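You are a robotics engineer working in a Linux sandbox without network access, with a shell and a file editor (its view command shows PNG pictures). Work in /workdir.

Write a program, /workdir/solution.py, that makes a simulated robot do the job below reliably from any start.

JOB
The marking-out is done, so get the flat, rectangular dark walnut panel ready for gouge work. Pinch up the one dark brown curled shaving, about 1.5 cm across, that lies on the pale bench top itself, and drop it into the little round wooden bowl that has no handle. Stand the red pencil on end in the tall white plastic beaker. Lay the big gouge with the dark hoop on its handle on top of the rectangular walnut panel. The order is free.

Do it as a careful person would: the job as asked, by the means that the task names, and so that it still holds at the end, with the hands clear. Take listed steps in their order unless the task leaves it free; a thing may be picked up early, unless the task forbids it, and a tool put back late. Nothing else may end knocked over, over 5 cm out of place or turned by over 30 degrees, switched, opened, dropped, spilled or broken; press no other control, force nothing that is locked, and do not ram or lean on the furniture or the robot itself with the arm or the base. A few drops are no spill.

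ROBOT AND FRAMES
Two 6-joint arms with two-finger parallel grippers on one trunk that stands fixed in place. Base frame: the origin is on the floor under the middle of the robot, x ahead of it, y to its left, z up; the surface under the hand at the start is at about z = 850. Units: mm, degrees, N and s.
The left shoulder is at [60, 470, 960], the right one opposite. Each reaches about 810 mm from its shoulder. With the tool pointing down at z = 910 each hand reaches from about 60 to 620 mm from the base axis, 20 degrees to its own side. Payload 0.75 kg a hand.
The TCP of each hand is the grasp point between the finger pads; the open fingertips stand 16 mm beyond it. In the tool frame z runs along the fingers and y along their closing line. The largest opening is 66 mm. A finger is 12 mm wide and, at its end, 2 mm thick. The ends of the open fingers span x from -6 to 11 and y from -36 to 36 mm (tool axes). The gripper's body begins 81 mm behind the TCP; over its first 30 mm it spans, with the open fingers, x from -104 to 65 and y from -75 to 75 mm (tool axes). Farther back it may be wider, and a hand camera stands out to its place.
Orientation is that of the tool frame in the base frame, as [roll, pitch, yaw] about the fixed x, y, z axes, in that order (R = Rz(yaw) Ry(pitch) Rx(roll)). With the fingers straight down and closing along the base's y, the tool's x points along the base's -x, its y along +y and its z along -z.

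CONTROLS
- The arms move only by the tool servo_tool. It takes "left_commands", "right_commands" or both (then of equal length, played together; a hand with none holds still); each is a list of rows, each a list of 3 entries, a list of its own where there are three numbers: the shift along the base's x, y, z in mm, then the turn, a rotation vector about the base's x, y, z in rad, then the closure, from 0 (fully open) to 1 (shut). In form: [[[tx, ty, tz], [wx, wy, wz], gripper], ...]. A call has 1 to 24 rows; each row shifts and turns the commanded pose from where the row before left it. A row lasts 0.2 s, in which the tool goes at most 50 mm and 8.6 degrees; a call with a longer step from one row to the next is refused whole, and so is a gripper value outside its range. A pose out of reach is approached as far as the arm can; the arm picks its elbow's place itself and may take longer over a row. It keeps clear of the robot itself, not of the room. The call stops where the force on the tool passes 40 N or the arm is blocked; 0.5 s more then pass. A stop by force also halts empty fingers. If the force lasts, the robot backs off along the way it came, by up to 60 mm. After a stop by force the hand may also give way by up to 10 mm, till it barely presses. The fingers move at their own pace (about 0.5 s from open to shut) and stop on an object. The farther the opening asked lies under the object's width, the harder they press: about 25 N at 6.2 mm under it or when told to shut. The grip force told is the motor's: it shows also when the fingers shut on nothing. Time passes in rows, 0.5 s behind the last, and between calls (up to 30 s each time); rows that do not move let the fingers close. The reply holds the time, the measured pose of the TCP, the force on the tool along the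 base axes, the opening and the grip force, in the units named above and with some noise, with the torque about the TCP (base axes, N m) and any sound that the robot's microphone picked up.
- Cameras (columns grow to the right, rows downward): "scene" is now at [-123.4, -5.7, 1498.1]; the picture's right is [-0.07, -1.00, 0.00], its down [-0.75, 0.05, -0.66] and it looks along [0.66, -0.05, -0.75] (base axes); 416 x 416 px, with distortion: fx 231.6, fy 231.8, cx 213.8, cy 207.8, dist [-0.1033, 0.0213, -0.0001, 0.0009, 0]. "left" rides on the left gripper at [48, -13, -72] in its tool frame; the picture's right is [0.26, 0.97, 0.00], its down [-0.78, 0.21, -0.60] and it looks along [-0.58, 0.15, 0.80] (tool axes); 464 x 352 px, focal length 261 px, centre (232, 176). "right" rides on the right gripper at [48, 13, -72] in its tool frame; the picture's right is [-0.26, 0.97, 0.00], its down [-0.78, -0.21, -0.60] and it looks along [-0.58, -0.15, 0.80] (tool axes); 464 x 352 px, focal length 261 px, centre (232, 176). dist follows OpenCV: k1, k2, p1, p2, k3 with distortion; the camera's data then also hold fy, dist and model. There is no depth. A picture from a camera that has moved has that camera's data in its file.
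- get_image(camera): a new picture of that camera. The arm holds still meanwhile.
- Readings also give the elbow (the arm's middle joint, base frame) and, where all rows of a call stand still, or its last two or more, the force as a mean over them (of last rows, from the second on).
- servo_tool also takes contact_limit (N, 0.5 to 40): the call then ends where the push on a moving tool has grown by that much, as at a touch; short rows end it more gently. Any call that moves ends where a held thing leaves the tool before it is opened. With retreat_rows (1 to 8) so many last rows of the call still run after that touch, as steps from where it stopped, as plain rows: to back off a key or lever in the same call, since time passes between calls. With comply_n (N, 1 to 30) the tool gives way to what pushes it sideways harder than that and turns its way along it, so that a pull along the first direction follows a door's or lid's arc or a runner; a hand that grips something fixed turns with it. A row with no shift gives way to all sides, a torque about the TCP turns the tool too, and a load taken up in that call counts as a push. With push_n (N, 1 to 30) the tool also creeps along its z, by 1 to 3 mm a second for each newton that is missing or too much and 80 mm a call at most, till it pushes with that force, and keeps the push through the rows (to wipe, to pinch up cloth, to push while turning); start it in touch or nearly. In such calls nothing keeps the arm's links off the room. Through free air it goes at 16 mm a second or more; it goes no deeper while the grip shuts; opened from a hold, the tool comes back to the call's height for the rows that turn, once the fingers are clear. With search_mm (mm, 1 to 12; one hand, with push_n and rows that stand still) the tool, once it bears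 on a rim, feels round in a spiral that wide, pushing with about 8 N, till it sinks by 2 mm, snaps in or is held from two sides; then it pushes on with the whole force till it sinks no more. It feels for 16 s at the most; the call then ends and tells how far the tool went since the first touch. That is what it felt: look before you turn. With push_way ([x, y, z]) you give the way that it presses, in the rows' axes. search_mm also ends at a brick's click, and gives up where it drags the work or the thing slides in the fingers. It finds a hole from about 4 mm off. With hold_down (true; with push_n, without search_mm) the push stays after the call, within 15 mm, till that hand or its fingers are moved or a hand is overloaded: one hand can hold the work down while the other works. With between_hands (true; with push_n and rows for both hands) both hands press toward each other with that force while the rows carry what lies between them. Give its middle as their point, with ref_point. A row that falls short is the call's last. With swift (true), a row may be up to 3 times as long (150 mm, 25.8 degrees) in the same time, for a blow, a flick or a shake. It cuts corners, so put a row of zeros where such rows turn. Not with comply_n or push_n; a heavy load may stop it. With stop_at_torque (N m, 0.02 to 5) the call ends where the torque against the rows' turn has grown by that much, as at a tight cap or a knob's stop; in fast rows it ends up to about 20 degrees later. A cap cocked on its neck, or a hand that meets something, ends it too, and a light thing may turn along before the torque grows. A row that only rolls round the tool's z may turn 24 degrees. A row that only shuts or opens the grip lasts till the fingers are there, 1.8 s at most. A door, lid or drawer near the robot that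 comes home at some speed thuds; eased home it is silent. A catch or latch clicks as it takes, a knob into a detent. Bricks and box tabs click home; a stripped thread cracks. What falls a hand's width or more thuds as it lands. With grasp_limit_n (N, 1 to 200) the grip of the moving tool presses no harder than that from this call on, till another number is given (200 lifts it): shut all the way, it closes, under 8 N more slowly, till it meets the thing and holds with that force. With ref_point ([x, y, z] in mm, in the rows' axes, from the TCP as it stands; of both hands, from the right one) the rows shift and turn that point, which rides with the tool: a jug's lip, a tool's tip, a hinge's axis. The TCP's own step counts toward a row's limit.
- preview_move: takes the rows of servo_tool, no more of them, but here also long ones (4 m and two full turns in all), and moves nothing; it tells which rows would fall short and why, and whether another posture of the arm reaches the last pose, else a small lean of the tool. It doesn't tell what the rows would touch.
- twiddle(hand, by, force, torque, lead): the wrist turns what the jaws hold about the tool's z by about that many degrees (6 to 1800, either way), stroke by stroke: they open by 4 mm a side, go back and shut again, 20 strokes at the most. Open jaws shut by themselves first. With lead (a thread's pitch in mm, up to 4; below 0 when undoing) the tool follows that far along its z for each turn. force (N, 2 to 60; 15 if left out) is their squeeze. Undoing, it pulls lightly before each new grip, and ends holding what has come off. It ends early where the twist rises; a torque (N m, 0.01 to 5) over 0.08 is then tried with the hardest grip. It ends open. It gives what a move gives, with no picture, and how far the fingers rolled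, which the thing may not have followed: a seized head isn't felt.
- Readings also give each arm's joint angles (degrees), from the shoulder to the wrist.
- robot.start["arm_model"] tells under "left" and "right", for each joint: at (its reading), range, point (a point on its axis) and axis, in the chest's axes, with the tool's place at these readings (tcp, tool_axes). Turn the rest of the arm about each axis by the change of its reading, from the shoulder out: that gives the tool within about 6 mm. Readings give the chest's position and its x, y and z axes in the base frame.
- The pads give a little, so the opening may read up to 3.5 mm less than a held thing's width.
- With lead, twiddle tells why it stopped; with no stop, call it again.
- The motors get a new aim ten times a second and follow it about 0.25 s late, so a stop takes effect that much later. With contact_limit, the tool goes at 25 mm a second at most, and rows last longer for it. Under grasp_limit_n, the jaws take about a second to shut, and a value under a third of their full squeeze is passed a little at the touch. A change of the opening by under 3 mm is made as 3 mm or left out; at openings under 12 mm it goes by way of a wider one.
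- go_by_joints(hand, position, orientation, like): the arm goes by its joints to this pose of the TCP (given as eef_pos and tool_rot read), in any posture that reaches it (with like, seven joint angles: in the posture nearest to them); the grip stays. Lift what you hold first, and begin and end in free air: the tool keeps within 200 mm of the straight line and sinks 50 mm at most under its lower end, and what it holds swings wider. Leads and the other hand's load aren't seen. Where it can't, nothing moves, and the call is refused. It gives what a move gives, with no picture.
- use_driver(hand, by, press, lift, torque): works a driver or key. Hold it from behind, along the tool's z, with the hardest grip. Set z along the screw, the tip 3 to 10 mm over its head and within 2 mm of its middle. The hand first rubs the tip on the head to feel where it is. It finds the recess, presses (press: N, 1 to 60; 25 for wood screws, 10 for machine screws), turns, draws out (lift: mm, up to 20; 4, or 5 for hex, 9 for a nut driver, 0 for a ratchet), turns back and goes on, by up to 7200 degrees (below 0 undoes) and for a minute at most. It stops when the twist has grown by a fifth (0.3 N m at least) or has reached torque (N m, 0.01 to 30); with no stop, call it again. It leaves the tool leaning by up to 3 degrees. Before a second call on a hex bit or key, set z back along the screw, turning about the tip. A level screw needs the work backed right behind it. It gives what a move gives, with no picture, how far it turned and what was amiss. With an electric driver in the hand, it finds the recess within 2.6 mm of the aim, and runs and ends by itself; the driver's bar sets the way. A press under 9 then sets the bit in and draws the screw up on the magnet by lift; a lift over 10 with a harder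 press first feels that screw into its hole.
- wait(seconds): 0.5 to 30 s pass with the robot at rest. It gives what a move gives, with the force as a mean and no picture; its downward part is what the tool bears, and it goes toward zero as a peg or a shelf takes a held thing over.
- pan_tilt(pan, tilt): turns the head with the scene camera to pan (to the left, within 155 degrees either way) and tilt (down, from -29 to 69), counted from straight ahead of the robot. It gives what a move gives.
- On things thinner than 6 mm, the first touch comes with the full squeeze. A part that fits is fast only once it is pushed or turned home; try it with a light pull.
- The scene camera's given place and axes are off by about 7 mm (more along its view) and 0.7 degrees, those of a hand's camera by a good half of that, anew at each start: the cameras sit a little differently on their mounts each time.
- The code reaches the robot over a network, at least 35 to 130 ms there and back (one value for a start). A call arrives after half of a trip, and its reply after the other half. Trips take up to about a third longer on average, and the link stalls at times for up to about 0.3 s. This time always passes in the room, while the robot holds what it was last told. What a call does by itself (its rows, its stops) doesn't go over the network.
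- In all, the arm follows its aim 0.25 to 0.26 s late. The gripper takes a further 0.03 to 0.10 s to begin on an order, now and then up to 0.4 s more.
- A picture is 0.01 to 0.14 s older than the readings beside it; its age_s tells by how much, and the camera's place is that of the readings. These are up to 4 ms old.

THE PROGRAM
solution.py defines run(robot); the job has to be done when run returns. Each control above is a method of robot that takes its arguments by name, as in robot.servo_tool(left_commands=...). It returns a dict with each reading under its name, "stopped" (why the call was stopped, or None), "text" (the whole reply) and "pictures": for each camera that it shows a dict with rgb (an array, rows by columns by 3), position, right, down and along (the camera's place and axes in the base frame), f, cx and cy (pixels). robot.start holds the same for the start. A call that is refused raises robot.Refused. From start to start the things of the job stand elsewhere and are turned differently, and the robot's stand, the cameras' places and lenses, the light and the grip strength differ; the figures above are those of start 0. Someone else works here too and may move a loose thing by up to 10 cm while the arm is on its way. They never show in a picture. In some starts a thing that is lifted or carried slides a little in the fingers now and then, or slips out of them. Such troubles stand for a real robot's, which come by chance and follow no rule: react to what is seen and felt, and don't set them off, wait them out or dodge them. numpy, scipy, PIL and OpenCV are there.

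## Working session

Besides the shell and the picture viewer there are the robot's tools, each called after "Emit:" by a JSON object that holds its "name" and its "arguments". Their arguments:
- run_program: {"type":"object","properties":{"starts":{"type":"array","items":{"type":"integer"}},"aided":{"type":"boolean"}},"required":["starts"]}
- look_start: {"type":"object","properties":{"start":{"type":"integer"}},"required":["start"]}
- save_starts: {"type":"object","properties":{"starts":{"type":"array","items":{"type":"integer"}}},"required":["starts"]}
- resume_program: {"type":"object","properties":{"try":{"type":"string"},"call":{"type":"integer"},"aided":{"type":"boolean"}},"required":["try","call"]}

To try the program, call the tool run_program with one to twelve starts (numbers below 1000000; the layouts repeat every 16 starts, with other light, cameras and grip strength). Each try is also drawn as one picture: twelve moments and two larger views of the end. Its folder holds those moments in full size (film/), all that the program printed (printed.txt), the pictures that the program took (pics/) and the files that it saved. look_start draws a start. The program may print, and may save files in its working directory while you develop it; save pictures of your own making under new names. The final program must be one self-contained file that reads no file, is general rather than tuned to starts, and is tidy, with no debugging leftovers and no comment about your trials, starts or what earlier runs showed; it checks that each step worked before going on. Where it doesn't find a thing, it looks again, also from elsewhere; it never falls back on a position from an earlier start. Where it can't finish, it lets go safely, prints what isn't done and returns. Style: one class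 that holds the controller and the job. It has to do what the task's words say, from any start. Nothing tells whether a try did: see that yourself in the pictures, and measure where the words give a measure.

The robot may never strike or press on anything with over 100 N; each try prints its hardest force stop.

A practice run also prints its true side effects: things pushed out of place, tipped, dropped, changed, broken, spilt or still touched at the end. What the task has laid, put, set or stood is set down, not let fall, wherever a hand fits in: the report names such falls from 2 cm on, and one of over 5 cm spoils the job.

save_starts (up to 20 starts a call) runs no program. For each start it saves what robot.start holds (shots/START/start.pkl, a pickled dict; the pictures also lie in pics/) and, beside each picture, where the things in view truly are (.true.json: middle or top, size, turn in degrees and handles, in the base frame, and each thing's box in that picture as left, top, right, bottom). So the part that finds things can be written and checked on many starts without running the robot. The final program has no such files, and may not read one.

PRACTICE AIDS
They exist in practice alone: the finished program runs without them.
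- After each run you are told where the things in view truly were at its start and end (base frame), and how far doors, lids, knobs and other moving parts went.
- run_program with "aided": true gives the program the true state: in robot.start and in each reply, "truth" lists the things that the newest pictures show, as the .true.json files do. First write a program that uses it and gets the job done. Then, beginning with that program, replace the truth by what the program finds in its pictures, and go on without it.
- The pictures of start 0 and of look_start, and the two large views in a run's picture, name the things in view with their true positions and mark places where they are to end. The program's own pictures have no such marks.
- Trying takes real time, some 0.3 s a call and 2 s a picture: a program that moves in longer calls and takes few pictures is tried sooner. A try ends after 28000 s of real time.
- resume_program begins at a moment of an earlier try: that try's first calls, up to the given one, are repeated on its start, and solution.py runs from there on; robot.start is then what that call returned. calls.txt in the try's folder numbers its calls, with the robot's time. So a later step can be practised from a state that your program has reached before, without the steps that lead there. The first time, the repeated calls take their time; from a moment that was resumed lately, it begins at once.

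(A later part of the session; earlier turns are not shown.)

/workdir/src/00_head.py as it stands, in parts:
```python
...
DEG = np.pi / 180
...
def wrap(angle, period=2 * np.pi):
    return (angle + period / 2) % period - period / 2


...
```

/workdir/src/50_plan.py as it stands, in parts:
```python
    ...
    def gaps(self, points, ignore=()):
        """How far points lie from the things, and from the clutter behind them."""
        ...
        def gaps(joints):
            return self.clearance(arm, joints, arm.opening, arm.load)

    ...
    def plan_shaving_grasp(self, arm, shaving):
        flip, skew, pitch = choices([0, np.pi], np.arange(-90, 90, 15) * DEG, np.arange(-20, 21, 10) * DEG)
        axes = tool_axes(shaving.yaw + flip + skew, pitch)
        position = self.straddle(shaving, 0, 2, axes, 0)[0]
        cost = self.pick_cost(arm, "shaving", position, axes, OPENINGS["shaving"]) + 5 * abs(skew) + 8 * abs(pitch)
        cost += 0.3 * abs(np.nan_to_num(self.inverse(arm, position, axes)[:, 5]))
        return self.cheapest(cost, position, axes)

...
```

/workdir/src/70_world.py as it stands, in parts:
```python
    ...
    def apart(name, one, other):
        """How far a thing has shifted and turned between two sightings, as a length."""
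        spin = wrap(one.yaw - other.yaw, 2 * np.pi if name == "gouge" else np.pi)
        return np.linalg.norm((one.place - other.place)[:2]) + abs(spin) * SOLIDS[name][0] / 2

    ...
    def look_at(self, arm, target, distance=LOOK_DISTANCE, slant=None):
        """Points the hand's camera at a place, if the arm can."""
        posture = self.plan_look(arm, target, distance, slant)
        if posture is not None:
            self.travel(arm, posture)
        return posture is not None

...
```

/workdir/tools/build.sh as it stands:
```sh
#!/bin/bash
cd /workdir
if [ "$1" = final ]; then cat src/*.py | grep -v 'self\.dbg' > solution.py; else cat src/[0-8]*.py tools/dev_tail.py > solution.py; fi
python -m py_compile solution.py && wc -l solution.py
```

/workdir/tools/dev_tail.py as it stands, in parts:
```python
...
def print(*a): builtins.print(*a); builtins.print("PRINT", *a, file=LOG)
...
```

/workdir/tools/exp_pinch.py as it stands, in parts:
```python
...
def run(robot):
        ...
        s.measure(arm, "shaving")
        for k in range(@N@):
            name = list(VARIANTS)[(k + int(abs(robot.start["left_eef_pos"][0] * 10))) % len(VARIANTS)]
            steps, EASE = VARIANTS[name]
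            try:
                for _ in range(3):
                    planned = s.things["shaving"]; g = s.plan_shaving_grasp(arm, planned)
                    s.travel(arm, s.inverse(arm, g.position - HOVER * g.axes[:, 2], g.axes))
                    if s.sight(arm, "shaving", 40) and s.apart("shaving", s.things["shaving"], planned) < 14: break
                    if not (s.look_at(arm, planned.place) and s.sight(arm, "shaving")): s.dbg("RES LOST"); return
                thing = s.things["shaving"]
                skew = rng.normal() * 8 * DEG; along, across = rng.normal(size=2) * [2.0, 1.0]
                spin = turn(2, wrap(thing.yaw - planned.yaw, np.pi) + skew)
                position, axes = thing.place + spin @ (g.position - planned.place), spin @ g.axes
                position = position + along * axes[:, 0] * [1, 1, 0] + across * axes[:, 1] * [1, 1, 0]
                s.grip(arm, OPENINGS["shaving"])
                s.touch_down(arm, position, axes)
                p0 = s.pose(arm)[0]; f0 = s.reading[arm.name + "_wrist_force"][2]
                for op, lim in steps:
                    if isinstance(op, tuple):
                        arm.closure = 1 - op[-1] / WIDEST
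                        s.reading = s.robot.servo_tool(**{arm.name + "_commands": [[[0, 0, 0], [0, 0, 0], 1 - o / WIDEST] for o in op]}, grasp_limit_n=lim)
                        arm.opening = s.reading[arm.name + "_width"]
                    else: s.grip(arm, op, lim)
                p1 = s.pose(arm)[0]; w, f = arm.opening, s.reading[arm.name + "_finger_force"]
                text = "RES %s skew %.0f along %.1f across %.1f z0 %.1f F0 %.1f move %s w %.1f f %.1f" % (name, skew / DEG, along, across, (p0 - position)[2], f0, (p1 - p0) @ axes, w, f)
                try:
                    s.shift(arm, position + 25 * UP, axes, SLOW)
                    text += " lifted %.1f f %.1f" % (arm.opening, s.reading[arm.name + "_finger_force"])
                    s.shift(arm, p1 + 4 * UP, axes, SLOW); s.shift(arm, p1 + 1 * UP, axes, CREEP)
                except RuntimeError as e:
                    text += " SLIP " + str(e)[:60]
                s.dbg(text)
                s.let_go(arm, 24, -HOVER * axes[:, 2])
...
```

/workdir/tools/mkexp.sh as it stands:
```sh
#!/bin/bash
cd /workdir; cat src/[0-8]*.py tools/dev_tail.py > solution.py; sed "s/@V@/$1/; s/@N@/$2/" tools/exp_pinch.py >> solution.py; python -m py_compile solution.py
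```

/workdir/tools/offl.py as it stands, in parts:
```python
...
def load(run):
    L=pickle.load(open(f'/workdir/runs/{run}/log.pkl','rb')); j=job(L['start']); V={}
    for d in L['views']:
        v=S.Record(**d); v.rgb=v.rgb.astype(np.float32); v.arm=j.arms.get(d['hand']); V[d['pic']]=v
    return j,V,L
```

```bash
cd /workdir; for s in 97 107 100 104; do echo == $s; grep -h 'RES' runs/021_start$s/log.txt | cut -d']' -f2- | cut -c1-150; done
```

```text
== 97
 RES E skew -12 along 1.1 across -0.3 z0 -0.6 F0 3.1 move [ 0.5 -0.  -0.1] w 3.5 f 4.6 lifted 3.8 f 5.5
 RES D skew -10 along -1.7 across 0.4 z0 -0.3 F0 0.2 move [ 1.2 -0.6 -0.1] w 3.8 f 5.1 lifted 3.8 f 5.3
 RES E skew 3 along 2.0 across 0.5 z0 -0.5 F0 4.7 move [ 0.3  0.8 -0.4] w 3.8 f 7.0 lifted 3.8 f 6.8
 RES D skew -16 along 1.5 across 2.3 z0 -0.3 F0 6.4 move [-0.1  0.8 -0. ] w 3.8 f 4.6 lifted 3.8 f 4.5
 RES E skew 3 along -0.1 across -0.4 z0 -0.4 F0 3.4 move [ 0.6 -0.6 -0. ] w 3.8 f 5.3 lifted 3.8 f 5.4
 RES D skew -8 along 0.0 across 1.1 z0 -0.2 F0 1.5 move [ 0.9 -1.  -0.1] w 3.8 f 6.4 lifted 3.8 f 6.7
 RES E skew 5 along -1.0 across -1.9 z0 0.5 F0 4.9 move [ 1.4 -0.9 -0.1] w 3.5 f 6.1 lifted 3.5 f 5.9
 RES D skew 4 along -0.3 across 0.5 z0 0.4 F0 4.8 move [ 1.3 -0.5  0.1] w 4.5 f 10.9 lifted 4.5 f 10.4
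 RES E skew 1 along 1.2 across 3.0 z0 0.4 F0 4.8 move [ 0.2 -0.5  0.3] w 4.5 f 10.2 lifted 4.5 f 10.7
 RES D skew 6 along -2.7 across -0.5 z0 0.1 F0 3.5 move [ 0.5  0.2 -0. ] w 4.5 f 7.9 lifted 4.5 f 8.4
 RES E skew -12 along 1.5 across 0.8 z0 0.4 F0 7.2 move [0.8 0.9 0.1] w 3.8 f 30.0 lifted 4.5 f 7.8
 RES error stopped in row 2 (left hand): the held thing left the tool; the commanded pose is now the measured one
== 107
 RES E skew -3 along -1.3 across 0.1 z0 0.4 F0 2.2 move [-0.1 -0.4  0. ] w 2.7 f 32.5 lifted 2.7 f 33.0
 RES D skew -8 along 2.7 across 0.6 z0 0.6 F0 3.1 move [-0.2 -1.4 -0. ] w 3.6 f 9.3 lifted 3.6 f 9.2
 RES E skew 1 along 4.3 across 1.1 z0 0.4 F0 3.5 move [-0.1 -1.  -0.2] w 4.0 f 5.7 lifted 4.0 f 5.9
 RES D skew -5 along 0.9 across 0.1 z0 0.5 F0 1.4 move [-0.3 -0.2 -0.1] w 1.5 f 0.1 lifted 1.3 f 0.0
 RES E skew -1 along -2.0 across -0.8 z0 0.2 F0 3.4 move [ 1.6 -0.  -4. ] w 2.7 f 1.6 lifted 2.3 f 0.2
 RES D skew 3 along -2.7 across 1.3 z0 0.3 F0 4.0 move [-1.  -0.1 -2.7] w 2.7 f 2.2 lifted 2.1 f 0.1
 RES E skew -9 along 2.1 across -0.3 z0 0.0 F0 7.7 move [-0.3  0.8 -1.9] w 3.2 f 3.2 lifted 2.5 f 0.0
 RES D skew -11 along 0.0 across 0.1 z0 0.2 F0 5.1 move [-0.6 -0.9 -2.3] w 2.7 f 0.2 lifted 2.7 f 0.0
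 RES LOST
== 100
 RES D skew -9 along -0.4 across -0.4 z0 0.2 F0 5.4 move [-0.1  0.4  0. ] w 3.7 f 6.1 lifted 4.1 f 6.5
 RES E skew -8 along 1.7 across -0.0 z0 0.3 F0 -0.8 move [-0.2 -0.1  0. ] w 3.3 f 25.4 lifted 3.7 f 6.3
 RES D skew -2 along 2.1 across -0.1 z0 0.3 F0 3.5 move [ 0.   0.2 -0. ] w 3.7 f 6.5 lifted 3.7 f 6.3
 RES E skew -5 along -1.3 across 2.3 z0 0.4 F0 3.1 move [-0.1  1.5 -0.2] w 7.0 f 0.0 lifted 4.1 f 5.8
 RES D skew -9 along -2.1 across -0.4 z0 0.6 F0 0.7 move [0.2 0.2 0.1] w 3.7 f 5.4 lifted 3.7 f 6.0
 RES E skew 3 along -2.6 across 0.9 z0 0.2 F0 7.1 move [ 0.3  0.7 -0.1] w 3.3 f 24.8 lifted 4.1 f 6.2
 RES D skew -2 along 0.5 across 1.2 z0 0.3 F0 6.3 move [-0.2  0.7  0. ] w 3.7 f 5.9 lifted 3.7 f 6.3
 RES E skew -5 along -0.2 across 0.3 z0 0.6 F0 3.0 move [-0.6 -0.6  0.1] w 4.1 f 5.9 lifted 4.1 f 6.2
 RES D skew -4 along 2.1 across 1.3 z0 0.5 F0 5.8 move [0.2 0.7 0.1] w 3.7 f 6.0 lifted 3.7 f 6.6
 RES E skew 6 along 1.5 across 0.9 z0 0.4 F0 6.5 move [-0.6  1.5  0.2] w 8.9 f 0.9 lifted 3.7 f 6.7
 RES D skew 2 along 1.4 across -2.5 z0 0.1 F0 1.1 move [0.1 0.6 0. ] w 4.4 f 10.2 lifted 4.4 f 10.1
 RES E skew 10 along 3.1 across -0.7 z0 0.2 F0 2.1 move [ 0.3 -0.5 -0. ] w 4.4 f 11.1 lifted 4.4 f 11.1
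 RES D skew 6 along -5.5 across -1.2 z0 0.2 F0 5.8 move [0.1 0.5 0. ] w 4.4 f 10.9 lifted 4.4 f 10.8
 RES E skew -10 along 1.4 across -0.7 z0 -0.5 F0 0.8 move [-0.1  0.1 -0.1] w 6.7 f 0.0 lifted 4.4 f 10.8
 RES D skew 10 along 1.1 across -0.9 z0 0.9 F0 4.3 move [ 0.3  0.3 -0.1] w 4.4 f 10.3 lifted 4.4 f 10.8
 RES E skew 11 along 0.4 across -0.3 z0 1.2 F0 6.9 move [-0.1 -1.2  0.1] w 4.4 f 10.5 lifted 4.4 f 10.7
== 104
 RES E skew -8 along 3.6 across -0.9 z0 -0.8 F0 3.8 move [ 1.  -0.8  0.2] w 3.7 f 3.8 lifted 3.8 f 5.3
 RES D skew 8 along 1.7 across -1.6 z0 -1.0 F0 5.6 move [ 0.6 -0.9 -0.1] w 3.8 f 5.6 lifted 3.8 f 5.3
 RES E skew 5 along -2.9 across -0.1 z0 -0.7 F0 -1.3 move [ 0.1 -1.1  0.2] w 3.8 f 5.0 lifted 3.8 f 5.1
 RES D skew 2 along -3.8 across 0.1 z0 -0.9 F0 4.9 move [ 0.3 -0.9 -0.1] w 3.7 f 5.1 lifted 3.8 f 5.0
 RES E skew 2 along -1.5 across 1.1 z0 -0.9 F0 4.9 move [-0.5  0.1  0.1] w 3.8 f 5.5 lifted 3.8 f 5.5
 RES D skew 9 along -0.5 across 1.3 z0 -0.9 F0 4.2 move [ 0.9 -0.4 -0. ] w 3.8 f 4.9 lifted 3.8 f 4.7
 RES E skew 0 along 1.9 across 0.2 z0 -1.2 F0 5.0 move [ 0.3  0.8 -0.1] w 9.0 f 0.9 lifted 4.0 f 5.7
 RES D skew -17 along -1.0 across -0.3 z0 -0.9 F0 4.7 move [ 0.2 -1.3 -0. ] w 3.8 f 5.5 lifted 3.8 f 5.3
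 RES E skew -0 along -0.8 across 1.7 z0 -1.5 F0 0.7 move [ 0.3 -0.9  0.1] w 3.8 f 5.4 lifted 3.8 f 4.9
 RES D skew -2 along 0.6 across 0.4 z0 -1.6 F0 3.6 move [0.3 1.8 0.1] w 4.5 f 6.4 lifted 4.5 f 6.4
 RES E skew 0 along -1.3 across -1.0 z0 -1.7 F0 2.8 move [ 0.3 -1.1 -0.2] w 4.6 f 8.5 lifted 4.6 f 8.8
 RES D skew -15 along -0.2 across -0.2 z0 -0.1 F0 2.5 move [-0.1  1.3  0.1] w 4.5 f 8.3 lifted 4.6 f 8.7
 RES E skew 2 along -2.8 across 0.6 z0 0.1 F0 4.0 move [-0.4 -0.2  0.3] w 4.6 f 8.4 lifted 4.6 f 8.6
 RES D skew 8 along 1.6 across -0.4 z0 0.2 F0 8.0 move [0.1 1.  0.1] w 4.6 f 8.3 lifted 4.6 f 8.4
 RES E skew -7 along -4.7 across -0.7 z0 0.6 F0 4.4 move [ 0.1  0.7 -1.2] w 3.8 f 5.0 SLIP stopped in row 4 (left hand): the held thing left the tool;
 RES D skew 3 along 0.8 across 0.4 z0 1.2 F0 3.0 move [-0.3 -1.8 -0.2] w 4.6 f 8.8 lifted 4.6 f 8.9
```

```bash
cd /workdir; grep -v 'shift miss\|  head\|  step' runs/021_start107/log.txt | cut -c1-150 | sed -n 8,70p; ls runs/021_start107/pics | grep png; grep -v 'shift miss\|  head\|  step' runs/021_start97/log.txt | tail -8 | cut -c1-250
```

```text
[14 p6 t28]       vs truth shaving [ 5.1 -7.6] -1.0 z [850.0, 855.0]
[16 p7 t30]   hand shaving (place=([494.1, 309.3, 850. ]), yaw=(1.82), fit=(1.0))
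[16 p7 t30]       vs truth shaving [ 5.1 -7.7] 0.3 z [850.0, 855.0]
[19 p8 t37]   hand shaving (place=([495., 309., 850.]), yaw=(1.78), fit=(1.0))
[19 p8 t37]       vs truth shaving [ 6. -8.] -1.6 z [850.0, 855.0]
[29 p8 t48]   eased 0.1 F [-5.5, 3.6, 2.2] xy [0.4 1.2]
[33 p8 t55] RES E skew -3 along -1.3 across 0.1 z0 0.4 F0 2.2 move [-0.1 -0.4  0. ] w 2.7 f 32.5 lifted 2.7 f 33.0
[38 p9 t61]   hand shaving (place=([497.9, 311.9, 850. ]), yaw=(-2.63), fit=(1.0))
[38 p9 t61]       vs truth shaving [ 4.9 -8.1] -0.1 z [850.0, 855.0]
[61 p9 t145]   eased -0.0 F [1.0, 0.4, 3.1] xy [ 0.6 -0.6]
[65 p9 t151] RES D skew -8 along 2.7 across 0.6 z0 0.6 F0 3.1 move [-0.2 -1.4 -0. ] w 3.6 f 9.3 lifted 3.6 f 9.2
[73 p10 t172]   hand shaving (place=([498., 313., 850.]), yaw=(2.38), fit=(1.0))
[73 p10 t172]       vs truth shaving [ 5. -7.] -1.1 z [850.0, 855.0]
[97 p10 t257]   eased 0.0 F [-1.9, -0.4, 3.5] xy [0.3 0.4]
[101 p10 t263] RES E skew 1 along 4.3 across 1.1 z0 0.4 F0 3.5 move [-0.1 -1.  -0.2] w 4.0 f 5.7 lifted 4.0 f 5.9
[111 p11 t287]   hand shaving (place=([494.4, 310.4, 850. ]), yaw=(2.41), fit=(1.0))
[111 p11 t287]       vs truth shaving [ 5.4 -6.6] -0.7 z [849.0, 855.0]
[121 p11 t298]   eased -0.0 F [-4.8, 1.5, 1.4] xy [-0.1  0. ]
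[125 p11 t304] RES D skew -5 along 0.9 across 0.1 z0 0.5 F0 1.4 move [-0.3 -0.2 -0.1] w 1.5 f 0.1 lifted 1.3 f 0.0
[130 p12 t310]   hand shaving (place=([517.5, 320.2, 850. ]), yaw=(2.78), fit=(0.37))
[130 p12 t310]       vs truth shaving [ 5.5 -7.8] -0.3 z [848.0, 855.0]
[132 p13 t312]   hand shaving (place=([516.7, 320.1, 850. ]), yaw=(2.74), fit=(0.42))
[132 p13 t312]       vs truth shaving [ 4.7 -7.9] -2.5 z [848.0, 855.0]
[136 p14 t326]   hand shaving (place=([517.1, 318.6, 850. ]), yaw=(2.81), fit=(0.45))
[136 p14 t326]       vs truth shaving [ 5.1 -9.4] 1.0 z [848.0, 855.0]
[146 p14 t337]   eased -0.0 F [-5.3, 2.4, 3.4] xy [0.7 2. ]
[150 p14 t344] RES E skew -1 along -2.0 across -0.8 z0 0.2 F0 3.4 move [ 1.6 -0.  -4. ] w 2.7 f 1.6 lifted 2.3 f 0.2
[155 p15 t349]   hand shaving (place=([517.1, 320.5, 850. ]), yaw=(2.80), fit=(0.38))
[155 p15 t349]       vs truth shaving [ 5.1 -9.5] -0.3 z [848.0, 855.0]
[165 p15 t361]   eased 0.1 F [0.1, -1.0, 4.0] xy [0.  0.6]
[169 p15 t366] RES D skew 3 along -2.7 across 1.3 z0 0.3 F0 4.0 move [-1.  -0.1 -2.7] w 2.7 f 2.2 lifted 2.1 f 0.1
[174 p16 t372]   hand shaving (place=([515.5, 324.1, 850. ]), yaw=(2.62), fit=(0.38))
[174 p16 t372]       vs truth shaving [ 5.5 -8.9] -0.5 z [848.0, 855.0]
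[184 p16 t386]   eased -0.0 F [2.3, -2.3, 7.7] xy [0.1 0.3]
[188 p16 t393] RES E skew -9 along 2.1 across -0.3 z0 0.0 F0 7.7 move [-0.3  0.8 -1.9] w 3.2 f 3.2 lifted 2.5 f 0.0
[193 p17 t399]   hand shaving (place=([515.9, 324.6, 850. ]), yaw=(2.51), fit=(0.35))
[193 p17 t399]       vs truth shaving [ 4.9 -9.4] -0.2 z [848.0, 855.0]
[203 p17 t413]   eased -0.1 F [-1.6, 1.3, 5.1] xy [-0.8  1. ]
[207 p17 t418] RES D skew -11 along 0.0 across 0.1 z0 0.2 F0 5.1 move [-0.6 -0.9 -2.3] w 2.7 f 0.2 lifted 2.7 f 0.0
[212 p18 t424]   hand shaving False
[214 p19 t429]   hand shaving False
[214 p19 t429] RES LOST
000_left.png
000_right.png
000_scene.png
004_scene.png
007_left.png
009_left.png
012_left.png
014_left.png
017_left.png
019_left.png
023_left.png
046_left.png
093_left.png
139_left.png
159_left.png
162_left.png
166_left.png
187_left.png
207_left.png
227_left.png
247_left.png
249_left.png
[215 p21 t302]       vs truth shaving [ 6.3 10. ] 10.1 z [849.0, 855.0]
[225 p21 t314]   eased 0.0 F [5.2, -4.1, 7.2] xy [0.4 0.2]
[229 p21 t321] RES E skew -12 along 1.5 across 0.8 z0 0.4 F0 7.2 move [0.8 0.9 0.1] w 3.8 f 30.0 lifted 4.5 f 7.8
[234 p22 t327]   hand shaving (place=([346.5, 303. , 850. ]), yaw=(2.75), fit=(1.0))
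[234 p22 t327]       vs truth shaving [ 6.5 10. ] 8.7 z [849.0, 855.0]
[244 p22 t340]   eased 0.1 F [-0.2, -0.3, 6.1] xy [-0.1  0.3]
   STOP {'left_eef_pos': [346.7, 297.5, 866.3], 'left_wrist_force': [1.1, -0.1, 1.6], 'left_mean force': [2.2, -0.74, 3.39], 'left_width': 1.8, 'left_finger_force': 0.0, 'right_eef_pos': [280.6, -500.0, 1157.1], 'right_wrist_force': [0.2, 0.3, 0.7], 
[245 p22 t341] RES error stopped in row 2 (left hand): the held thing left the tool; the commanded pose is now the measured one
```

```bash
cd /workdir; python - <<'EOF'
import cv2, numpy as np
ims=[]
for n in ['023','046','093','139','159','166','187','207','227','247']:
    im=cv2.imread(f'runs/021_start107/pics/{n}_left.png')
    c=cv2.resize(im[30:160,165:295],None,fx=2.6,fy=2.6,interpolation=cv2.INTER_CUBIC).copy(); cv2.putText(c,n,(3,14),0,0.5,(0,255,0),1); ims.append(c)
cv2.imwrite('viz/m.png',np.vstack([np.hstack(ims[:5]),np.hstack(ims[5:])]))
EOF
```

```text
(no output)
```

View /workdir/viz/m.png

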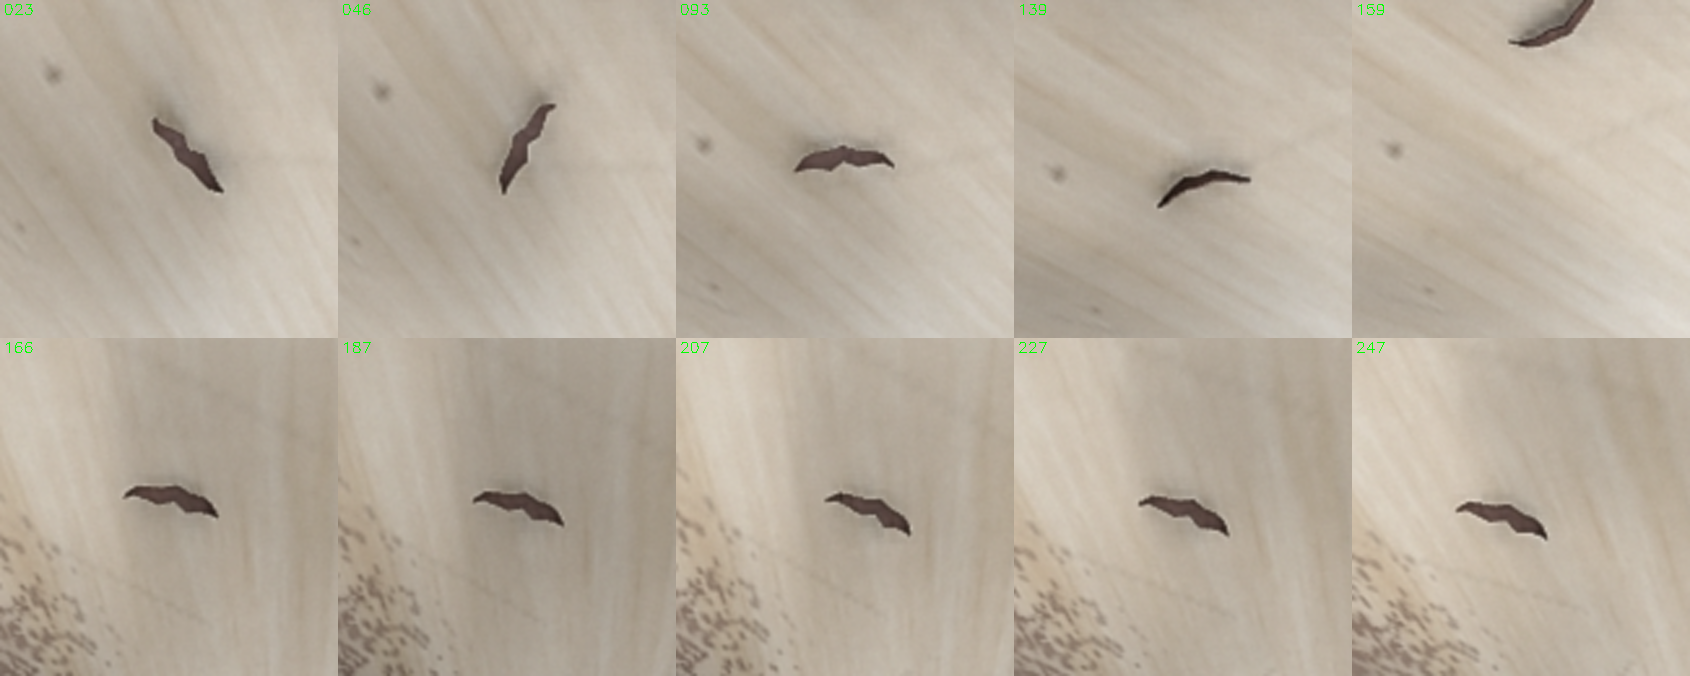

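```bash
cd /workdir; cat tools/offl.py; tools/build.sh; cat > tools/t_pinch.py <<'EOF'
import sys; sys.path.insert(0,'tools')
from offl import *
j,V,L=load('018_start107')
v=[v for v in L['views'] if v['pic']==15][0]
j.things={k:Record(**t) for k,t in v['things'].items()}
arm=j.arms['left']
for place,yaw in [((517,320),2.78),((530,335),0),((530,335),1.57),((569,295),0),((569,295),1.57),((569,375),0.),((569,375),1.57),((608,335),1.57),((608,335),0),((540,305),0.8),((540,305),-0.8)]:
    sh=Record(place=np.array([*place,850.]),yaw=yaw,by_hand=True); j.things['shaving']=sh
    g=j.plan_shaving_grasp(arm,sh)
    print(place,yaw,'cost %.1f'%g.cost,'skew %.0f'%(wrap(np.arctan2(g.axes[1,1],g.axes[0,1])-np.pi/2-yaw,np.pi)/DEG),'z',g.axes[:,2].round(2), 'gap %.0f'%j.gaps(sh.place,('shaving',)))
EOF
python tools/t_pinch.py
```

```text
import sys, glob, pickle, time, types, numpy as np, cv2
np.set_printoptions(precision=1,suppress=True,linewidth=200)
src=''.join(open(f).read() for f in sorted(glob.glob('/workdir/src/[0-8]*.py')))
S=types.ModuleType('S'); exec(compile(src,'core','exec'),S.__dict__)
S.BenchJob.dbg=lambda s,t:None
def job(start): return S.BenchJob(types.SimpleNamespace(start=start,Refused=OSError))
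def load(run):
    L=pickle.load(open(f'/workdir/runs/{run}/log.pkl','rb')); j=job(L['start']); V={}
    for d in L['views']:
        v=S.Record(**d); v.rgb=v.rgb.astype(np.float32); v.arm=j.arms.get(d['hand']); V[d['pic']]=v
    return j,V,L
1381 solution.pyTraceback (most recent call last):
  File "/workdir/tools/t_pinch.py", line 5, in <module>
    j.things={k:Record(**t) for k,t in v['things'].items()}
                ^^^^^^
NameError: name 'Record' is not defined
```

```bash
cd /workdir; sed -i 's/^j,V,L/Record,wrap,DEG=S.Record,S.wrap,S.DEG\nj,V,L/' tools/t_pinch.py; python tools/t_pinch.py; sed -n '/p14 t3/,/p15 t349/p' runs/021_start107/log.txt | cut -c1-140 | head -30; grep -n 'p13 t\|p12 t' runs/021_start107/log.txt | cut -c1-140
```

```text
(517, 320) 2.78 cost 4.1 skew 30 z [ 0.  0. -1.] gap 23
(530, 335) 0 cost 4.2 skew 0 z [ 0.  0. -1.] gap 8
(530, 335) 1.57 cost 12.0 skew -90 z [ 0.  0. -1.] gap 8
(569, 295) 0 cost 12.0 skew -90 z [ 0.  0. -1.] gap 9
(569, 295) 1.57 cost 4.1 skew 0 z [ 0.  0. -1.] gap 9
(569, 375) 0.0 cost inf skew -90 z [ 0.  -0.3 -0.9] gap 9
(569, 375) 1.57 cost inf skew -90 z [ 0.3 -0.  -0.9] gap 9
(608, 335) 1.57 cost inf skew -90 z [ 0.3 -0.  -0.9] gap 8
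(608, 335) 0 cost inf skew -90 z [ 0.  -0.3 -0.9] gap 8
(540, 305) 0.8 cost 2.8 skew 0 z [ 0.  0. -1.] gap 11
(540, 305) -0.8 cost 10.9 skew -90 z [ 0.  0. -1.] gap 11
[136 p14 t326]   hand shaving (place=([517.1, 318.6, 850. ]), yaw=(2.81), fit=(0.45))
[136 p14 t326]       vs truth shaving [ 5.1 -9.4] 1.0 z [848.0, 855.0]
[138 p14 t330]   shift miss [1.6 1.4 0.3]
[139 p14 t332]   shift miss [ 0.3 -0.7 -0.4]
[140 p14 t333]   step 4.5 at 4.6 F [1.9, 0.3, 4.7] xy [0.6 2.5]
[141 p14 t334]   step 3.0 at 1.9 F [-3.5, 1.0, 5.0] xy [0.1 2.6]
[142 p14 t334]   step 1.5 at 1.1 F [-0.2, -0.3, 4.5] xy [0.6 2.3]
[143 p14 t335]   step 0.0 at 0.2 F [3.3, -1.4, 7.2] xy [0.8 2.1]
[144 p14 t336]   step -1.5 at 0.3 F [0.4, 0.0, 7.6] xy [0.8 2. ]
[145 p14 t336]   step -3.0 at 0.3 F [1.3, -0.6, 10.7] xy [1. 2.]
[146 p14 t337]   eased -0.0 F [-5.3, 2.4, 3.4] xy [0.7 2. ]
[148 p14 t341]   shift miss [-0.3  0.1  4.7]
[149 p14 t342]   shift miss [0.4 0.5 0.4]
[150 p14 t344]   shift miss [-0.9 -1.3  0.6]
[150 p14 t344] RES E skew -1 along -2.0 across -0.8 z0 0.2 F0 3.4 move [ 1.6 -0.  -4. ] w 2.7 f 1.6 lifted 2.3 f 0.2
[152 p14 t347]   shift miss [-1.2 -1.8 -1.1]
[155 p15 t349]   hand shaving (place=([517.1, 320.5, 850. ]), yaw=(2.80), fit=(0.38))
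79:[130 p12 t310]   hand shaving (place=([517.5, 320.2, 850. ]), yaw=(2.78), fit=(0.37))
80:[130 p12 t310]       vs truth shaving [ 5.5 -7.8] -0.3 z [848.0, 855.0]
81:[132 p13 t312]   hand shaving (place=([516.7, 320.1, 850. ]), yaw=(2.74), fit=(0.42))
82:[132 p13 t312]       vs truth shaving [ 4.7 -7.9] -2.5 z [848.0, 855.0]
```

```bash
cd /workdir; python - <<'EOF'
t=open('tools/exp_pinch.py').read()
t=t.replace('''text = "RES %s skew''','''text = "RES %s" % s.robot.truth["curled shaving"]["foot_top_z"] + " %s skew''')
t=t.replace('''s.apart("shaving", s.things["shaving"], planned) < 14: break''','''s.apart("shaving", s.things["shaving"], planned) < 14 and abs(wrap(s.things["shaving"].yaw - planned.yaw, np.pi)) < 0.3: break''')
t=t.replace('''if not (s.look_at(arm, planned.place) and''','''if s.things["shaving"] is planned and not (s.look_at(arm, planned.place) and''')
t=t.replace('rng.normal() * 8 * DEG; along, across = rng.normal(size=2) * [2.0, 1.0]','rng.normal() * 5 * DEG; along, across = rng.normal(size=2) * [1.2, 1.0]')
open('tools/exp_pinch.py','w').write(t)
EOF
tools/mkexp.sh 'dict(F=([(2.9,200)],2.5), G=([(2.9,200)],1.0))' 14
```

```text
(no output)
```

Emit:
{"name": "run_program", "arguments": {"starts": [97,107,96,99,102,105], "aided": true}}

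```text
start 97: the program ran to its end; ended at 411 s after 293 calls; force stops 0; side effects: none; picture: runs/022_start97/film.png
truly, at the start (base frame, mm): curled shaving middle [349.0, 277.0, 853.0], turned -27.0 degrees; small wooden bowl middle [537.0, 245.0, 864.0], turned 83.0 degrees; pencil middle [274.0, -10.0, 854.0], turned 67.0 degrees; white plastic beaker middle [413.0, -287.0, 933.0], turned 175.0 degrees; hooped carving gouge middle [545.0, -45.0, 863.0], turned 88.0 degrees; walnut panel middle [421.0, -11.0, 861.0], turned -100.0 degrees; drill plug middle [650.0, 370.0, 905.0], turned 0.0 degrees
truly, at the end (base frame, mm): curled shaving middle [342.0, 284.0, 851.0], turned 73.0 degrees; small wooden bowl middle [537.0, 245.0, 864.0], turned 83.0 degrees; pencil middle [274.0, -10.0, 854.0], turned 67.0 degrees; white plastic beaker middle [413.0, -287.0, 933.0], turned 175.0 degrees; hooped carving gouge middle [545.0, -45.0, 863.0], turned 88.0 degrees; walnut panel middle [421.0, -11.0, 861.0], turned -100.0 degrees; drill plug middle [650.0, 370.0, 905.0], turned 0.0 degrees

start 107: the program ran to its end; ended at 357 s after 277 calls; force stops 0; side effects: none; picture: runs/022_start107/film.png
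truly, at the start (base frame, mm): small wooden bowl middle [563.0, 345.0, 864.0], turned 2.0 degrees; pencil middle [329.0, 7.0, 854.0], turned 101.0 degrees; white plastic beaker middle [347.0, -194.0, 933.0], turned 149.0 degrees; hooped carving gouge middle [605.0, 112.0, 863.0], turned 104.0 degrees; walnut panel middle [448.0, 85.0, 861.0], turned -82.0 degrees
truly, at the end (base frame, mm): curled shaving middle [494.0, 315.0, 852.0], turned 38.0 degrees; pencil middle [329.0, 7.0, 854.0], turned 101.0 degrees; white plastic beaker middle [347.0, -194.0, 933.0], turned 149.0 degrees; hooped carving gouge middle [605.0, 112.0, 863.0], turned 104.0 degrees; walnut panel middle [448.0, 85.0, 861.0], turned -82.0 degrees; curved offcut middle [842.0, 110.0, 852.0], turned -90.0 degrees; hand brush middle [850.0, 570.0, 889.0], turned -82.0 degrees

start 96: the program ran to its end; ended at 98 s after 67 calls; force stops 0; side effects: walnut curl is still touched; picture: runs/022_start96/film.png
truly, at the start (base frame, mm): small wooden bowl middle [542.0, 341.0, 864.0], turned -75.0 degrees; pencil middle [285.0, -53.0, 854.0], turned 75.0 degrees; white plastic beaker middle [315.0, -223.0, 933.0], turned -51.0 degrees; hooped carving gouge middle [522.0, 42.0, 863.0], turned -76.0 degrees; walnut panel middle [320.0, 197.0, 861.0], turned -144.0 degrees
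truly, at the end (base frame, mm): curled shaving middle [461.0, 294.0, 854.0], turned 116.0 degrees; small wooden bowl middle [542.0, 341.0, 864.0], turned -75.0 degrees; pencil middle [285.0, -53.0, 854.0], turned 75.0 degrees; white plastic beaker middle [315.0, -223.0, 933.0], turned -51.0 degrees; hooped carving gouge middle [522.0, 42.0, 863.0], turned -76.0 degrees; walnut panel middle [320.0, 197.0, 861.0], turned -144.0 degrees; hand brush middle [800.0, 520.0, 889.0], turned -82.0 degrees; curved offcut middle [792.0, 60.0, 852.0], turned -90.0 degrees; cherry plank middle [880.0, 133.0, 865.0], turned -15.0 degrees

start 99: the program ran to its end; ended at 388 s after 289 calls; force stops 0; side effects: none; picture: runs/022_start99/film.png
truly, at the start (base frame, mm): small wooden bowl middle [507.0, 252.0, 864.0], turned -49.0 degrees; pencil middle [400.0, -76.0, 854.0], turned -154.0 degrees; white plastic beaker middle [404.0, -238.0, 933.0], turned 95.0 degrees; hooped carving gouge middle [570.0, -2.0, 863.0], turned 88.0 degrees; walnut panel middle [321.0, 138.0, 861.0], turned -114.0 degrees; drill plug middle [650.0, 420.0, 905.0], turned 0.0 degrees
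truly, at the end (base frame, mm): curled shaving middle [457.0, 244.0, 852.0], turned 15.0 degrees; small wooden bowl middle [499.0, 186.0, 864.0], turned -45.0 degrees; pencil middle [400.0, -76.0, 854.0], turned -154.0 degrees; white plastic beaker middle [404.0, -238.0, 933.0], turned 95.0 degrees; hooped carving gouge middle [570.0, -2.0, 863.0], turned 88.0 degrees; walnut panel middle [321.0, 138.0, 861.0], turned -114.0 degrees; hand brush middle [800.0, 470.0, 889.0], turned -82.0 degrees; whittled bird blank middle [800.0, 53.0, 864.0], turned -67.0 degrees; curved offcut middle [792.0, 10.0, 852.0], turned -90.0 degrees

start 102: the program ran to its end; ended at 383 s after 285 calls; force stops 0; side effects: none; picture: runs/022_start102/film.png
truly, at the start (base frame, mm): small wooden bowl middle [548.0, 301.0, 864.0], turned -74.0 degrees; pencil middle [264.0, -25.0, 854.0], turned 84.0 degrees; white plastic beaker middle [439.0, -146.0, 933.0], turned 153.0 degrees; hooped carving gouge middle [569.0, 65.0, 863.0], turned 98.0 degrees; walnut panel middle [422.0, 97.0, 861.0], turned 66.0 degrees
truly, at the end (base frame, mm): curled shaving middle [440.0, 245.0, 852.0], turned 163.0 degrees; small wooden bowl middle [548.0, 301.0, 864.0], turned -74.0 degrees; pencil middle [264.0, -25.0, 854.0], turned 84.0 degrees; white plastic beaker middle [439.0, -146.0, 933.0], turned 153.0 degrees; hooped carving gouge middle [569.0, 65.0, 863.0], turned 98.0 degrees; walnut panel middle [422.0, 97.0, 861.0], turned 66.0 degrees; whittled bird blank middle [800.0, 53.0, 864.0], turned -67.0 degrees; hand brush middle [800.0, 470.0, 889.0], turned -82.0 degrees; curved offcut middle [792.0, 10.0, 852.0], turned -90.0 degrees

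start 105: the program ran to its end; ended at 430 s after 291 calls; force stops 0; side effects: none; picture: runs/022_start105/film.png
truly, at the start (base frame, mm): small wooden bowl middle [512.0, 346.0, 864.0], turned 52.0 degrees; pencil middle [278.0, -82.0, 854.0], turned -113.0 degrees; white plastic beaker middle [434.0, -345.0, 933.0], turned -113.0 degrees; hooped carving gouge middle [532.0, -95.0, 863.0], turned -89.0 degrees; walnut panel middle [420.0, 2.0, 861.0], turned 91.0 degrees; one-hand bar clamp middle [631.0, -315.0, 789.0], turned 10.0 degrees
truly, at the end (base frame, mm): curled shaving middle [375.0, 291.0, 852.0], turned 61.0 degrees; pencil middle [278.0, -82.0, 854.0], turned -113.0 degrees; white plastic beaker middle [434.0, -345.0, 933.0], turned -113.0 degrees; hooped carving gouge middle [532.0, -95.0, 863.0], turned -89.0 degrees; walnut panel middle [420.0, 2.0, 861.0], turned 91.0 degrees; drill plug middle [650.0, 370.0, 905.0], turned 0.0 degrees; hand brush middle [800.0, 420.0, 889.0], turned -82.0 degrees
```

```bash
cd /workdir; for s in 97 107 96 99 102 105; do echo == $s; grep -h 'RES' runs/022_start$s/log.txt | cut -d']' -f2- | sed 's/RES//; s/skew/s/; s/along/al/; s/across/ac/; s/\.0, / /; s/\.0\]/]/; s/lifted/L/; s/move//' | cut -c1-120; done
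```

```text
== 97
  [851 858] G s -8 al 0.7 ac -0.3 z0 0.2 F0 8.5  [-0.1  1.4 -0. ] w 3.8 f 5.8 L 3.8 f 5.3
  [850 857] F s -6 al -1.0 ac 0.4 z0 0.4 F0 6.2  [ 1.   0.4 -0.2] w 3.1 f 30.1 L 3.1 f 29.9
  [851 858] G s 2 al 1.2 ac 0.5 z0 0.3 F0 10.4  [-0.   1.3 -0.3] w 3.8 f 5.4 L 3.8 f 5.0
  [850 858] F s -10 al 0.9 ac 2.3 z0 0.5 F0 1.1  [ 0.9 -1.   0. ] w 3.8 f 5.6 L 3.8 f 5.5
  [852 860] G s 2 al -0.0 ac -0.4 z0 0.2 F0 9.3  [ 0.   1.6 -0.2] w 5.2 f 9.0 L 5.2 f 8.5
  [858 865] F s -5 al 0.0 ac 1.1 z0 0.6 F0 1.3  [0.4 0.6 0. ] w 3.8 f 3.8 L 3.5 f 3.5
  [852 858] G s 3 al -0.6 ac -1.9 z0 0.7 F0 3.7  [0.3 0.6 0.2] w 4.5 f 7.3 L 4.5 f 8.1
  [851 856] F s 2 al -0.2 ac 0.5 z0 0.9 F0 5.6  [0.4 1.  0.3] w 4.5 f 7.7 L 4.5 f 8.0
  [852 858] G s 1 al 0.7 ac 3.0 z0 0.5 F0 9.2  [-0.   1.   0.2] w 4.9 f 6.1 L 4.5 f 5.4
  [852 857] F s 4 al -1.6 ac -0.5 z0 0.4 F0 1.6  [ 0.2  1.3 -0.1] w 4.5 f 7.0 L 4.5 f 6.4
  [851 857] G s -7 al 0.9 ac 0.8 z0 0.5 F0 6.8  [-0.1  1.4  0. ] w 4.5 f 7.5 L 4.5 f 7.9
  [850 856] F s 9 al -2.0 ac 0.3 z0 0.6 F0 1.2  [-0.2 -0.4 -0. ] w 4.5 f 7.2 L 4.5 f 7.4
  [852 859] G s 4 al 0.1 ac 0.2 z0 0.5 F0 6.4  [-0.1  0.7  0. ] w 4.5 f 6.8 L 4.5 f 6.4
  [852 859] F s -2 al 0.3 ac 0.9 z0 0.4 F0 5.3  [ 0.3 -0.8  0. ] w 4.5 f 7.6 L 4.5 f 7.6
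== 107
  [850 855] G s -2 al -0.8 ac 0.1 z0 0.9 F0 3.8  [ 0.6 -0.4  0. ] w 4.0 f 5.3 L 4.0 f 6.4
  [850 856] F s -5 al 1.6 ac 0.6 z0 0.6 F0 0.7  [-1.3 -1.7 -0.3] w 3.0 f 32.6 L 3.0 f 33.2
  [850 856] G s 0 al 2.6 ac 1.1 z0 0.7 F0 5.7  [-0.1 -0.7 -0.1] w 4.6 f 8.1 L 4.6 f 8.6
  [851 856] F s -3 al 0.6 ac 0.1 z0 0.8 F0 4.3  [-0.1 -0.2  0. ] w 4.6 f 8.1 L 4.6 f 8.1
  [850 860] G s -0 al -1.2 ac -0.8 z0 0.8 F0 7.1  [ 0.2 -1.2  0.2] w 4.6 f 8.2 L 4.6 f 8.5
  [850 855] F s 2 al -1.6 ac 1.3 z0 0.8 F0 5.9  [ 0.  -0.4 -0.2] w 4.6 f 8.8 L 4.6 f 8.3
  [851 859] G s -5 al 1.3 ac -0.3 z0 1.0 F0 3.9  [-0.2  0.2 -0.1] w 4.8 f 8.6 L 4.8 f 8.8
  [851 859] F s -7 al 0.0 ac 0.1 z0 0.6 F0 5.3  [-0.1  0.1 -0.1] w 4.9 f 11.5 L 4.9 f 11.2
  [850 856] G s 4 al -0.8 ac 0.3 z0 0.6 F0 5.5  [-0.5 -1.3 -0.1] w 4.6 f 7.7 L 4.6 f 8.4
  [851 856] F s -0 al 1.4 ac 0.2 z0 0.6 F0 1.8  [ 0.1 -0.6 -0.1] w 4.6 f 8.4 L 4.6 f 8.0
  [853 861] G s -6 al -0.3 ac -1.5 z0 0.7 F0 7.2  [-0.1 -0.3  0. ] w 4.4 f 8.3 L 4.6 f 8.5
  [850 856] F s 2 al -0.1 ac -0.3 z0 -0.5 F0 4.4  [-0.4  0.5 -0. ] w 4.6 f 8.7 L 4.6 f 8.4
  [850 857] G s -1 al -1.1 ac -1.2 z0 -0.0 F0 8.4  [-0.  -0.  -0.1] w 4.0 f 4.2 L 4.0 f 4.3
  [851 856] F s 5 al 0.6 ac 1.8 z0 -0.6 F0 1.4  [-1.6 -1.1 -0.2] w 4.6 f 9.1 L 4.6 f 8.8
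== 96
  [850 856] F s -5 al -0.5 ac -1.2 z0 -0.6 F0 8.2  [ 1.2  0.8 -0.1] w 3.0 f 32.5 L 3.0 f 33.3
  [850 856] G s -8 al -0.3 ac -0.9 z0 -0.2 F0 5.4  [-0.4 -1.2 -0.1] w 3.0 f 33.0 L 3.0 f 32.5
  error stopped in row 2 (left hand): the held thing left the tool; the commanded pose is now the measured one
== 99
  [851 856] G s -5 al 0.1 ac 0.6 z0 -1.2 F0 6.8  [ 0.2 -0.4 -0. ] w 3.1 f 27.9 L 3.1 f 28.0
  [850 857] F s 5 al 0.4 ac -0.6 z0 -1.0 F0 6.2  [ 0.5  0.6 -0.1] w 3.9 f 5.6 L 3.9 f 5.7
  [850 855] G s 6 al 0.8 ac -0.1 z0 -0.8 F0 10.4  [-0.5 -0.7  0. ] w 4.3 f 4.0 L 4.3 f 4.1
  [850 856] F s 14 al -2.2 ac 1.5 z0 -0.9 F0 6.1  [ 1.4  0.2 -0.2] w 4.3 f 3.8 L 4.3 f 3.9
  [850 858] G s -4 al -0.4 ac 0.1 z0 -0.9 F0 6.5  [-0. -0.  0.] w 3.9 f 3.0 L 4.3 f 2.7
  [850 857] F s 4 al -1.1 ac -1.2 z0 -1.0 F0 6.1  [ 0.1 -0.1 -0. ] w 3.5 f 3.6 L 3.5 f 3.3
  [850 855] G s 4 al 1.5 ac 0.9 z0 -1.0 F0 7.8  [-0.2  0.  -0.1] w 3.5 f 3.7 SLIP stopped in row 6 (left hand): the held
  [851 857] F s -0 al 0.2 ac -0.3 z0 -0.2 F0 4.3  [-0.3 -0.6 -0. ] w 4.7 f 5.6 L 4.7 f 5.4
  [852 860] G s -1 al -0.3 ac -0.9 z0 0.1 F0 7.4  [-0.1 -0.3  0. ] w 4.7 f 6.4 L 4.7 f 6.1
  [852 858] F s -2 al 0.3 ac -0.1 z0 0.3 F0 3.0  [-0.1  0.2 -0. ] w 4.7 f 6.6 L 4.7 f 7.3
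  [851 856] G s 3 al 1.1 ac 2.3 z0 0.7 F0 7.0  [ 0.1 -0.5 -0.1] w 4.7 f 6.7 L 4.7 f 6.6
  [854 859] F s 4 al 2.0 ac 0.5 z0 0.5 F0 5.4  [-0.9 -1.6 -0.2] w 4.7 f 4.1 L 4.7 f 5.2
  [852 859] G s 13 al -0.8 ac -0.3 z0 0.5 F0 7.5  [ 0.3 -0.8  0.2] w 5.1 f 7.6 L 5.1 f 7.3
  [851 859] F s -4 al -1.6 ac -0.8 z0 0.9 F0 0.6  [-0.6 -0.7 -0.2] w 5.1 f 6.9 L 5.1 f 6.9
== 102
  [850 857] G s -11 al -0.4 ac -1.0 z0 -0.3 F0 6.3  [-0.   0.2  0. ] w 3.9 f 3.7 L 3.9 f 3.4
  [850 858] F s -12 al 1.7 ac -0.2 z0 -0.2 F0 4.5  [ 1.1 -0.7 -0. ] w 3.9 f 2.6 L 4.0 f 2.7
  [849 856] G s 2 al -1.2 ac -1.2 z0 -0.1 F0 3.6  [-0.1 -0.   0. ] w 4.6 f 5.0 L 4.6 f 5.7
  [851 857] F s -0 al -0.1 ac -1.4 z0 0.0 F0 2.1  [0.3 0.4 0.1] w 4.8 f 6.2 L 4.8 f 6.2
  [850 856] G s -6 al -0.5 ac -0.7 z0 -0.3 F0 8.9  [-0.1 -1.8 -0.3] w 4.6 f 4.5 L 4.6 f 4.7
  [850 856] F s 3 al -0.2 ac -0.7 z0 0.1 F0 3.3  [ 1.   0.3 -0. ] w 4.6 f 6.1 L 4.6 f 6.3
  [850 856] G s 4 al -1.5 ac 0.5 z0 0.2 F0 4.4  [ 0.  -1.3 -0. ] w 4.5 f 5.9 L 4.5 f 6.4
  [849 855] F s -6 al 0.4 ac 1.2 z0 0.1 F0 2.9  [ 1.7 -0.7  0. ] w 4.6 f 5.8 L 4.6 f 6.2
  [852 858] G s -0 al 0.3 ac 1.1 z0 0.2 F0 8.6  [-0.1 -1.2  0.2] w 4.8 f 5.7 L 4.6 f 5.5
  [849 857] F s 1 al -0.3 ac -0.3 z0 0.1 F0 4.5  [ 2.  -0.4  0.1] w 4.6 f 5.1 L 4.6 f 4.7
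  [852 860] G s 9 al 2.9 ac -2.1 z0 0.4 F0 5.6  [0.6 0.5 0.1] w 4.6 f 6.2 L 4.6 f 6.6
  [849 857] F s -17 al 1.8 ac -1.1 z0 0.4 F0 5.7  [ 0.  -0.6  0. ] w 4.6 f 6.1 L 4.6 f 6.8
  [852 859] G s -3 al 0.7 ac 1.2 z0 0.4 F0 7.4  [ 1.  -0.3  0.2] w 5.2 f 8.6 L 5.2 f 8.6
  [849 856] F s 0 al -0.7 ac -0.7 z0 0.2 F0 4.1  [ 0.2 -0.1  0. ] w 4.6 f 6.3 L 4.6 f 6.3
== 105
  [850 856] F s 12 al -1.3 ac -0.4 z0 -0.2 F0 3.1  [0.1 0.5 0.1] w 4.2 f 4.1 L 4.2 f 4.1
  [850 857] G s 9 al -0.6 ac -1.4 z0 0.1 F0 7.6  [-0.   1.1  0.2] w 3.8 f 3.9 L 3.8 f 3.6
  [851 856] F s -0 al 0.8 ac 2.8 z0 0.1 F0 5.4  [-0.3  1.3  0. ] w 3.2 f 29.1 L 3.2 f 29.5
  [851 857] G s -2 al -1.5 ac 0.5 z0 -0.1 F0 7.1  [-0.2 -0.9 -0.1] w 4.8 f 7.4 L 4.8 f 7.5
  [850 855] F s 1 al 1.4 ac 0.8 z0 -0.1 F0 4.3  [ 0.2 -2.1 -0.1] w 4.5 f 7.3 L 4.5 f 7.9
  [849 855] G s -6 al -0.3 ac -0.6 z0 -0.1 F0 10.3  [ 0.   0.2 -0. ] w 4.8 f 7.8 L 4.5 f 6.5
  [851 856] F s 3 al 1.3 ac 1.4 z0 -0.2 F0 6.3  [ 0.  -0.6 -0.1] w 4.5 f 6.8 L 4.8 f 6.8
  [853 859] G s -5 al -1.1 ac 2.6 z0 0.0 F0 5.3  [ 0.8 -0.1 -0. ] w 4.8 f 5.8 L 4.8 f 5.4
  [851 857] F s 3 al -0.0 ac -1.3 z0 -0.0 F0 4.5  [-0.4  0.3 -0.1] w 4.5 f 7.3 L 4.5 f 7.7
  [851 857] G s 8 al 0.6 ac -0.4 z0 0.2 F0 7.9  [-0.1 -1.1  0.1] w 4.5 f 7.9 L 4.5 f 7.5
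  [851 856] F s -0 al 2.3 ac 0.5 z0 -0.3 F0 3.9  [-0.1  0.  -0.1] w 4.5 f 7.1 L 4.8 f 7.5
  [852 859] G s -11 al 0.9 ac -1.3 z0 -0.0 F0 9.1  [ 0.2 -2.   0.1] w 4.8 f 6.3 L 4.8 f 6.1
  [852 857] F s 0 al 2.2 ac -0.4 z0 -0.5 F0 7.4  [ 0.1 -0.3 -0. ] w 4.8 f 6.8 L 4.8 f 6.5
  [851 858] G s -8 al -1.4 ac 0.8 z0 -0.4 F0 8.8  [-0.1 -1.4 -0.1] w 4.8 f 7.5 L 4.8 f 7.8
```

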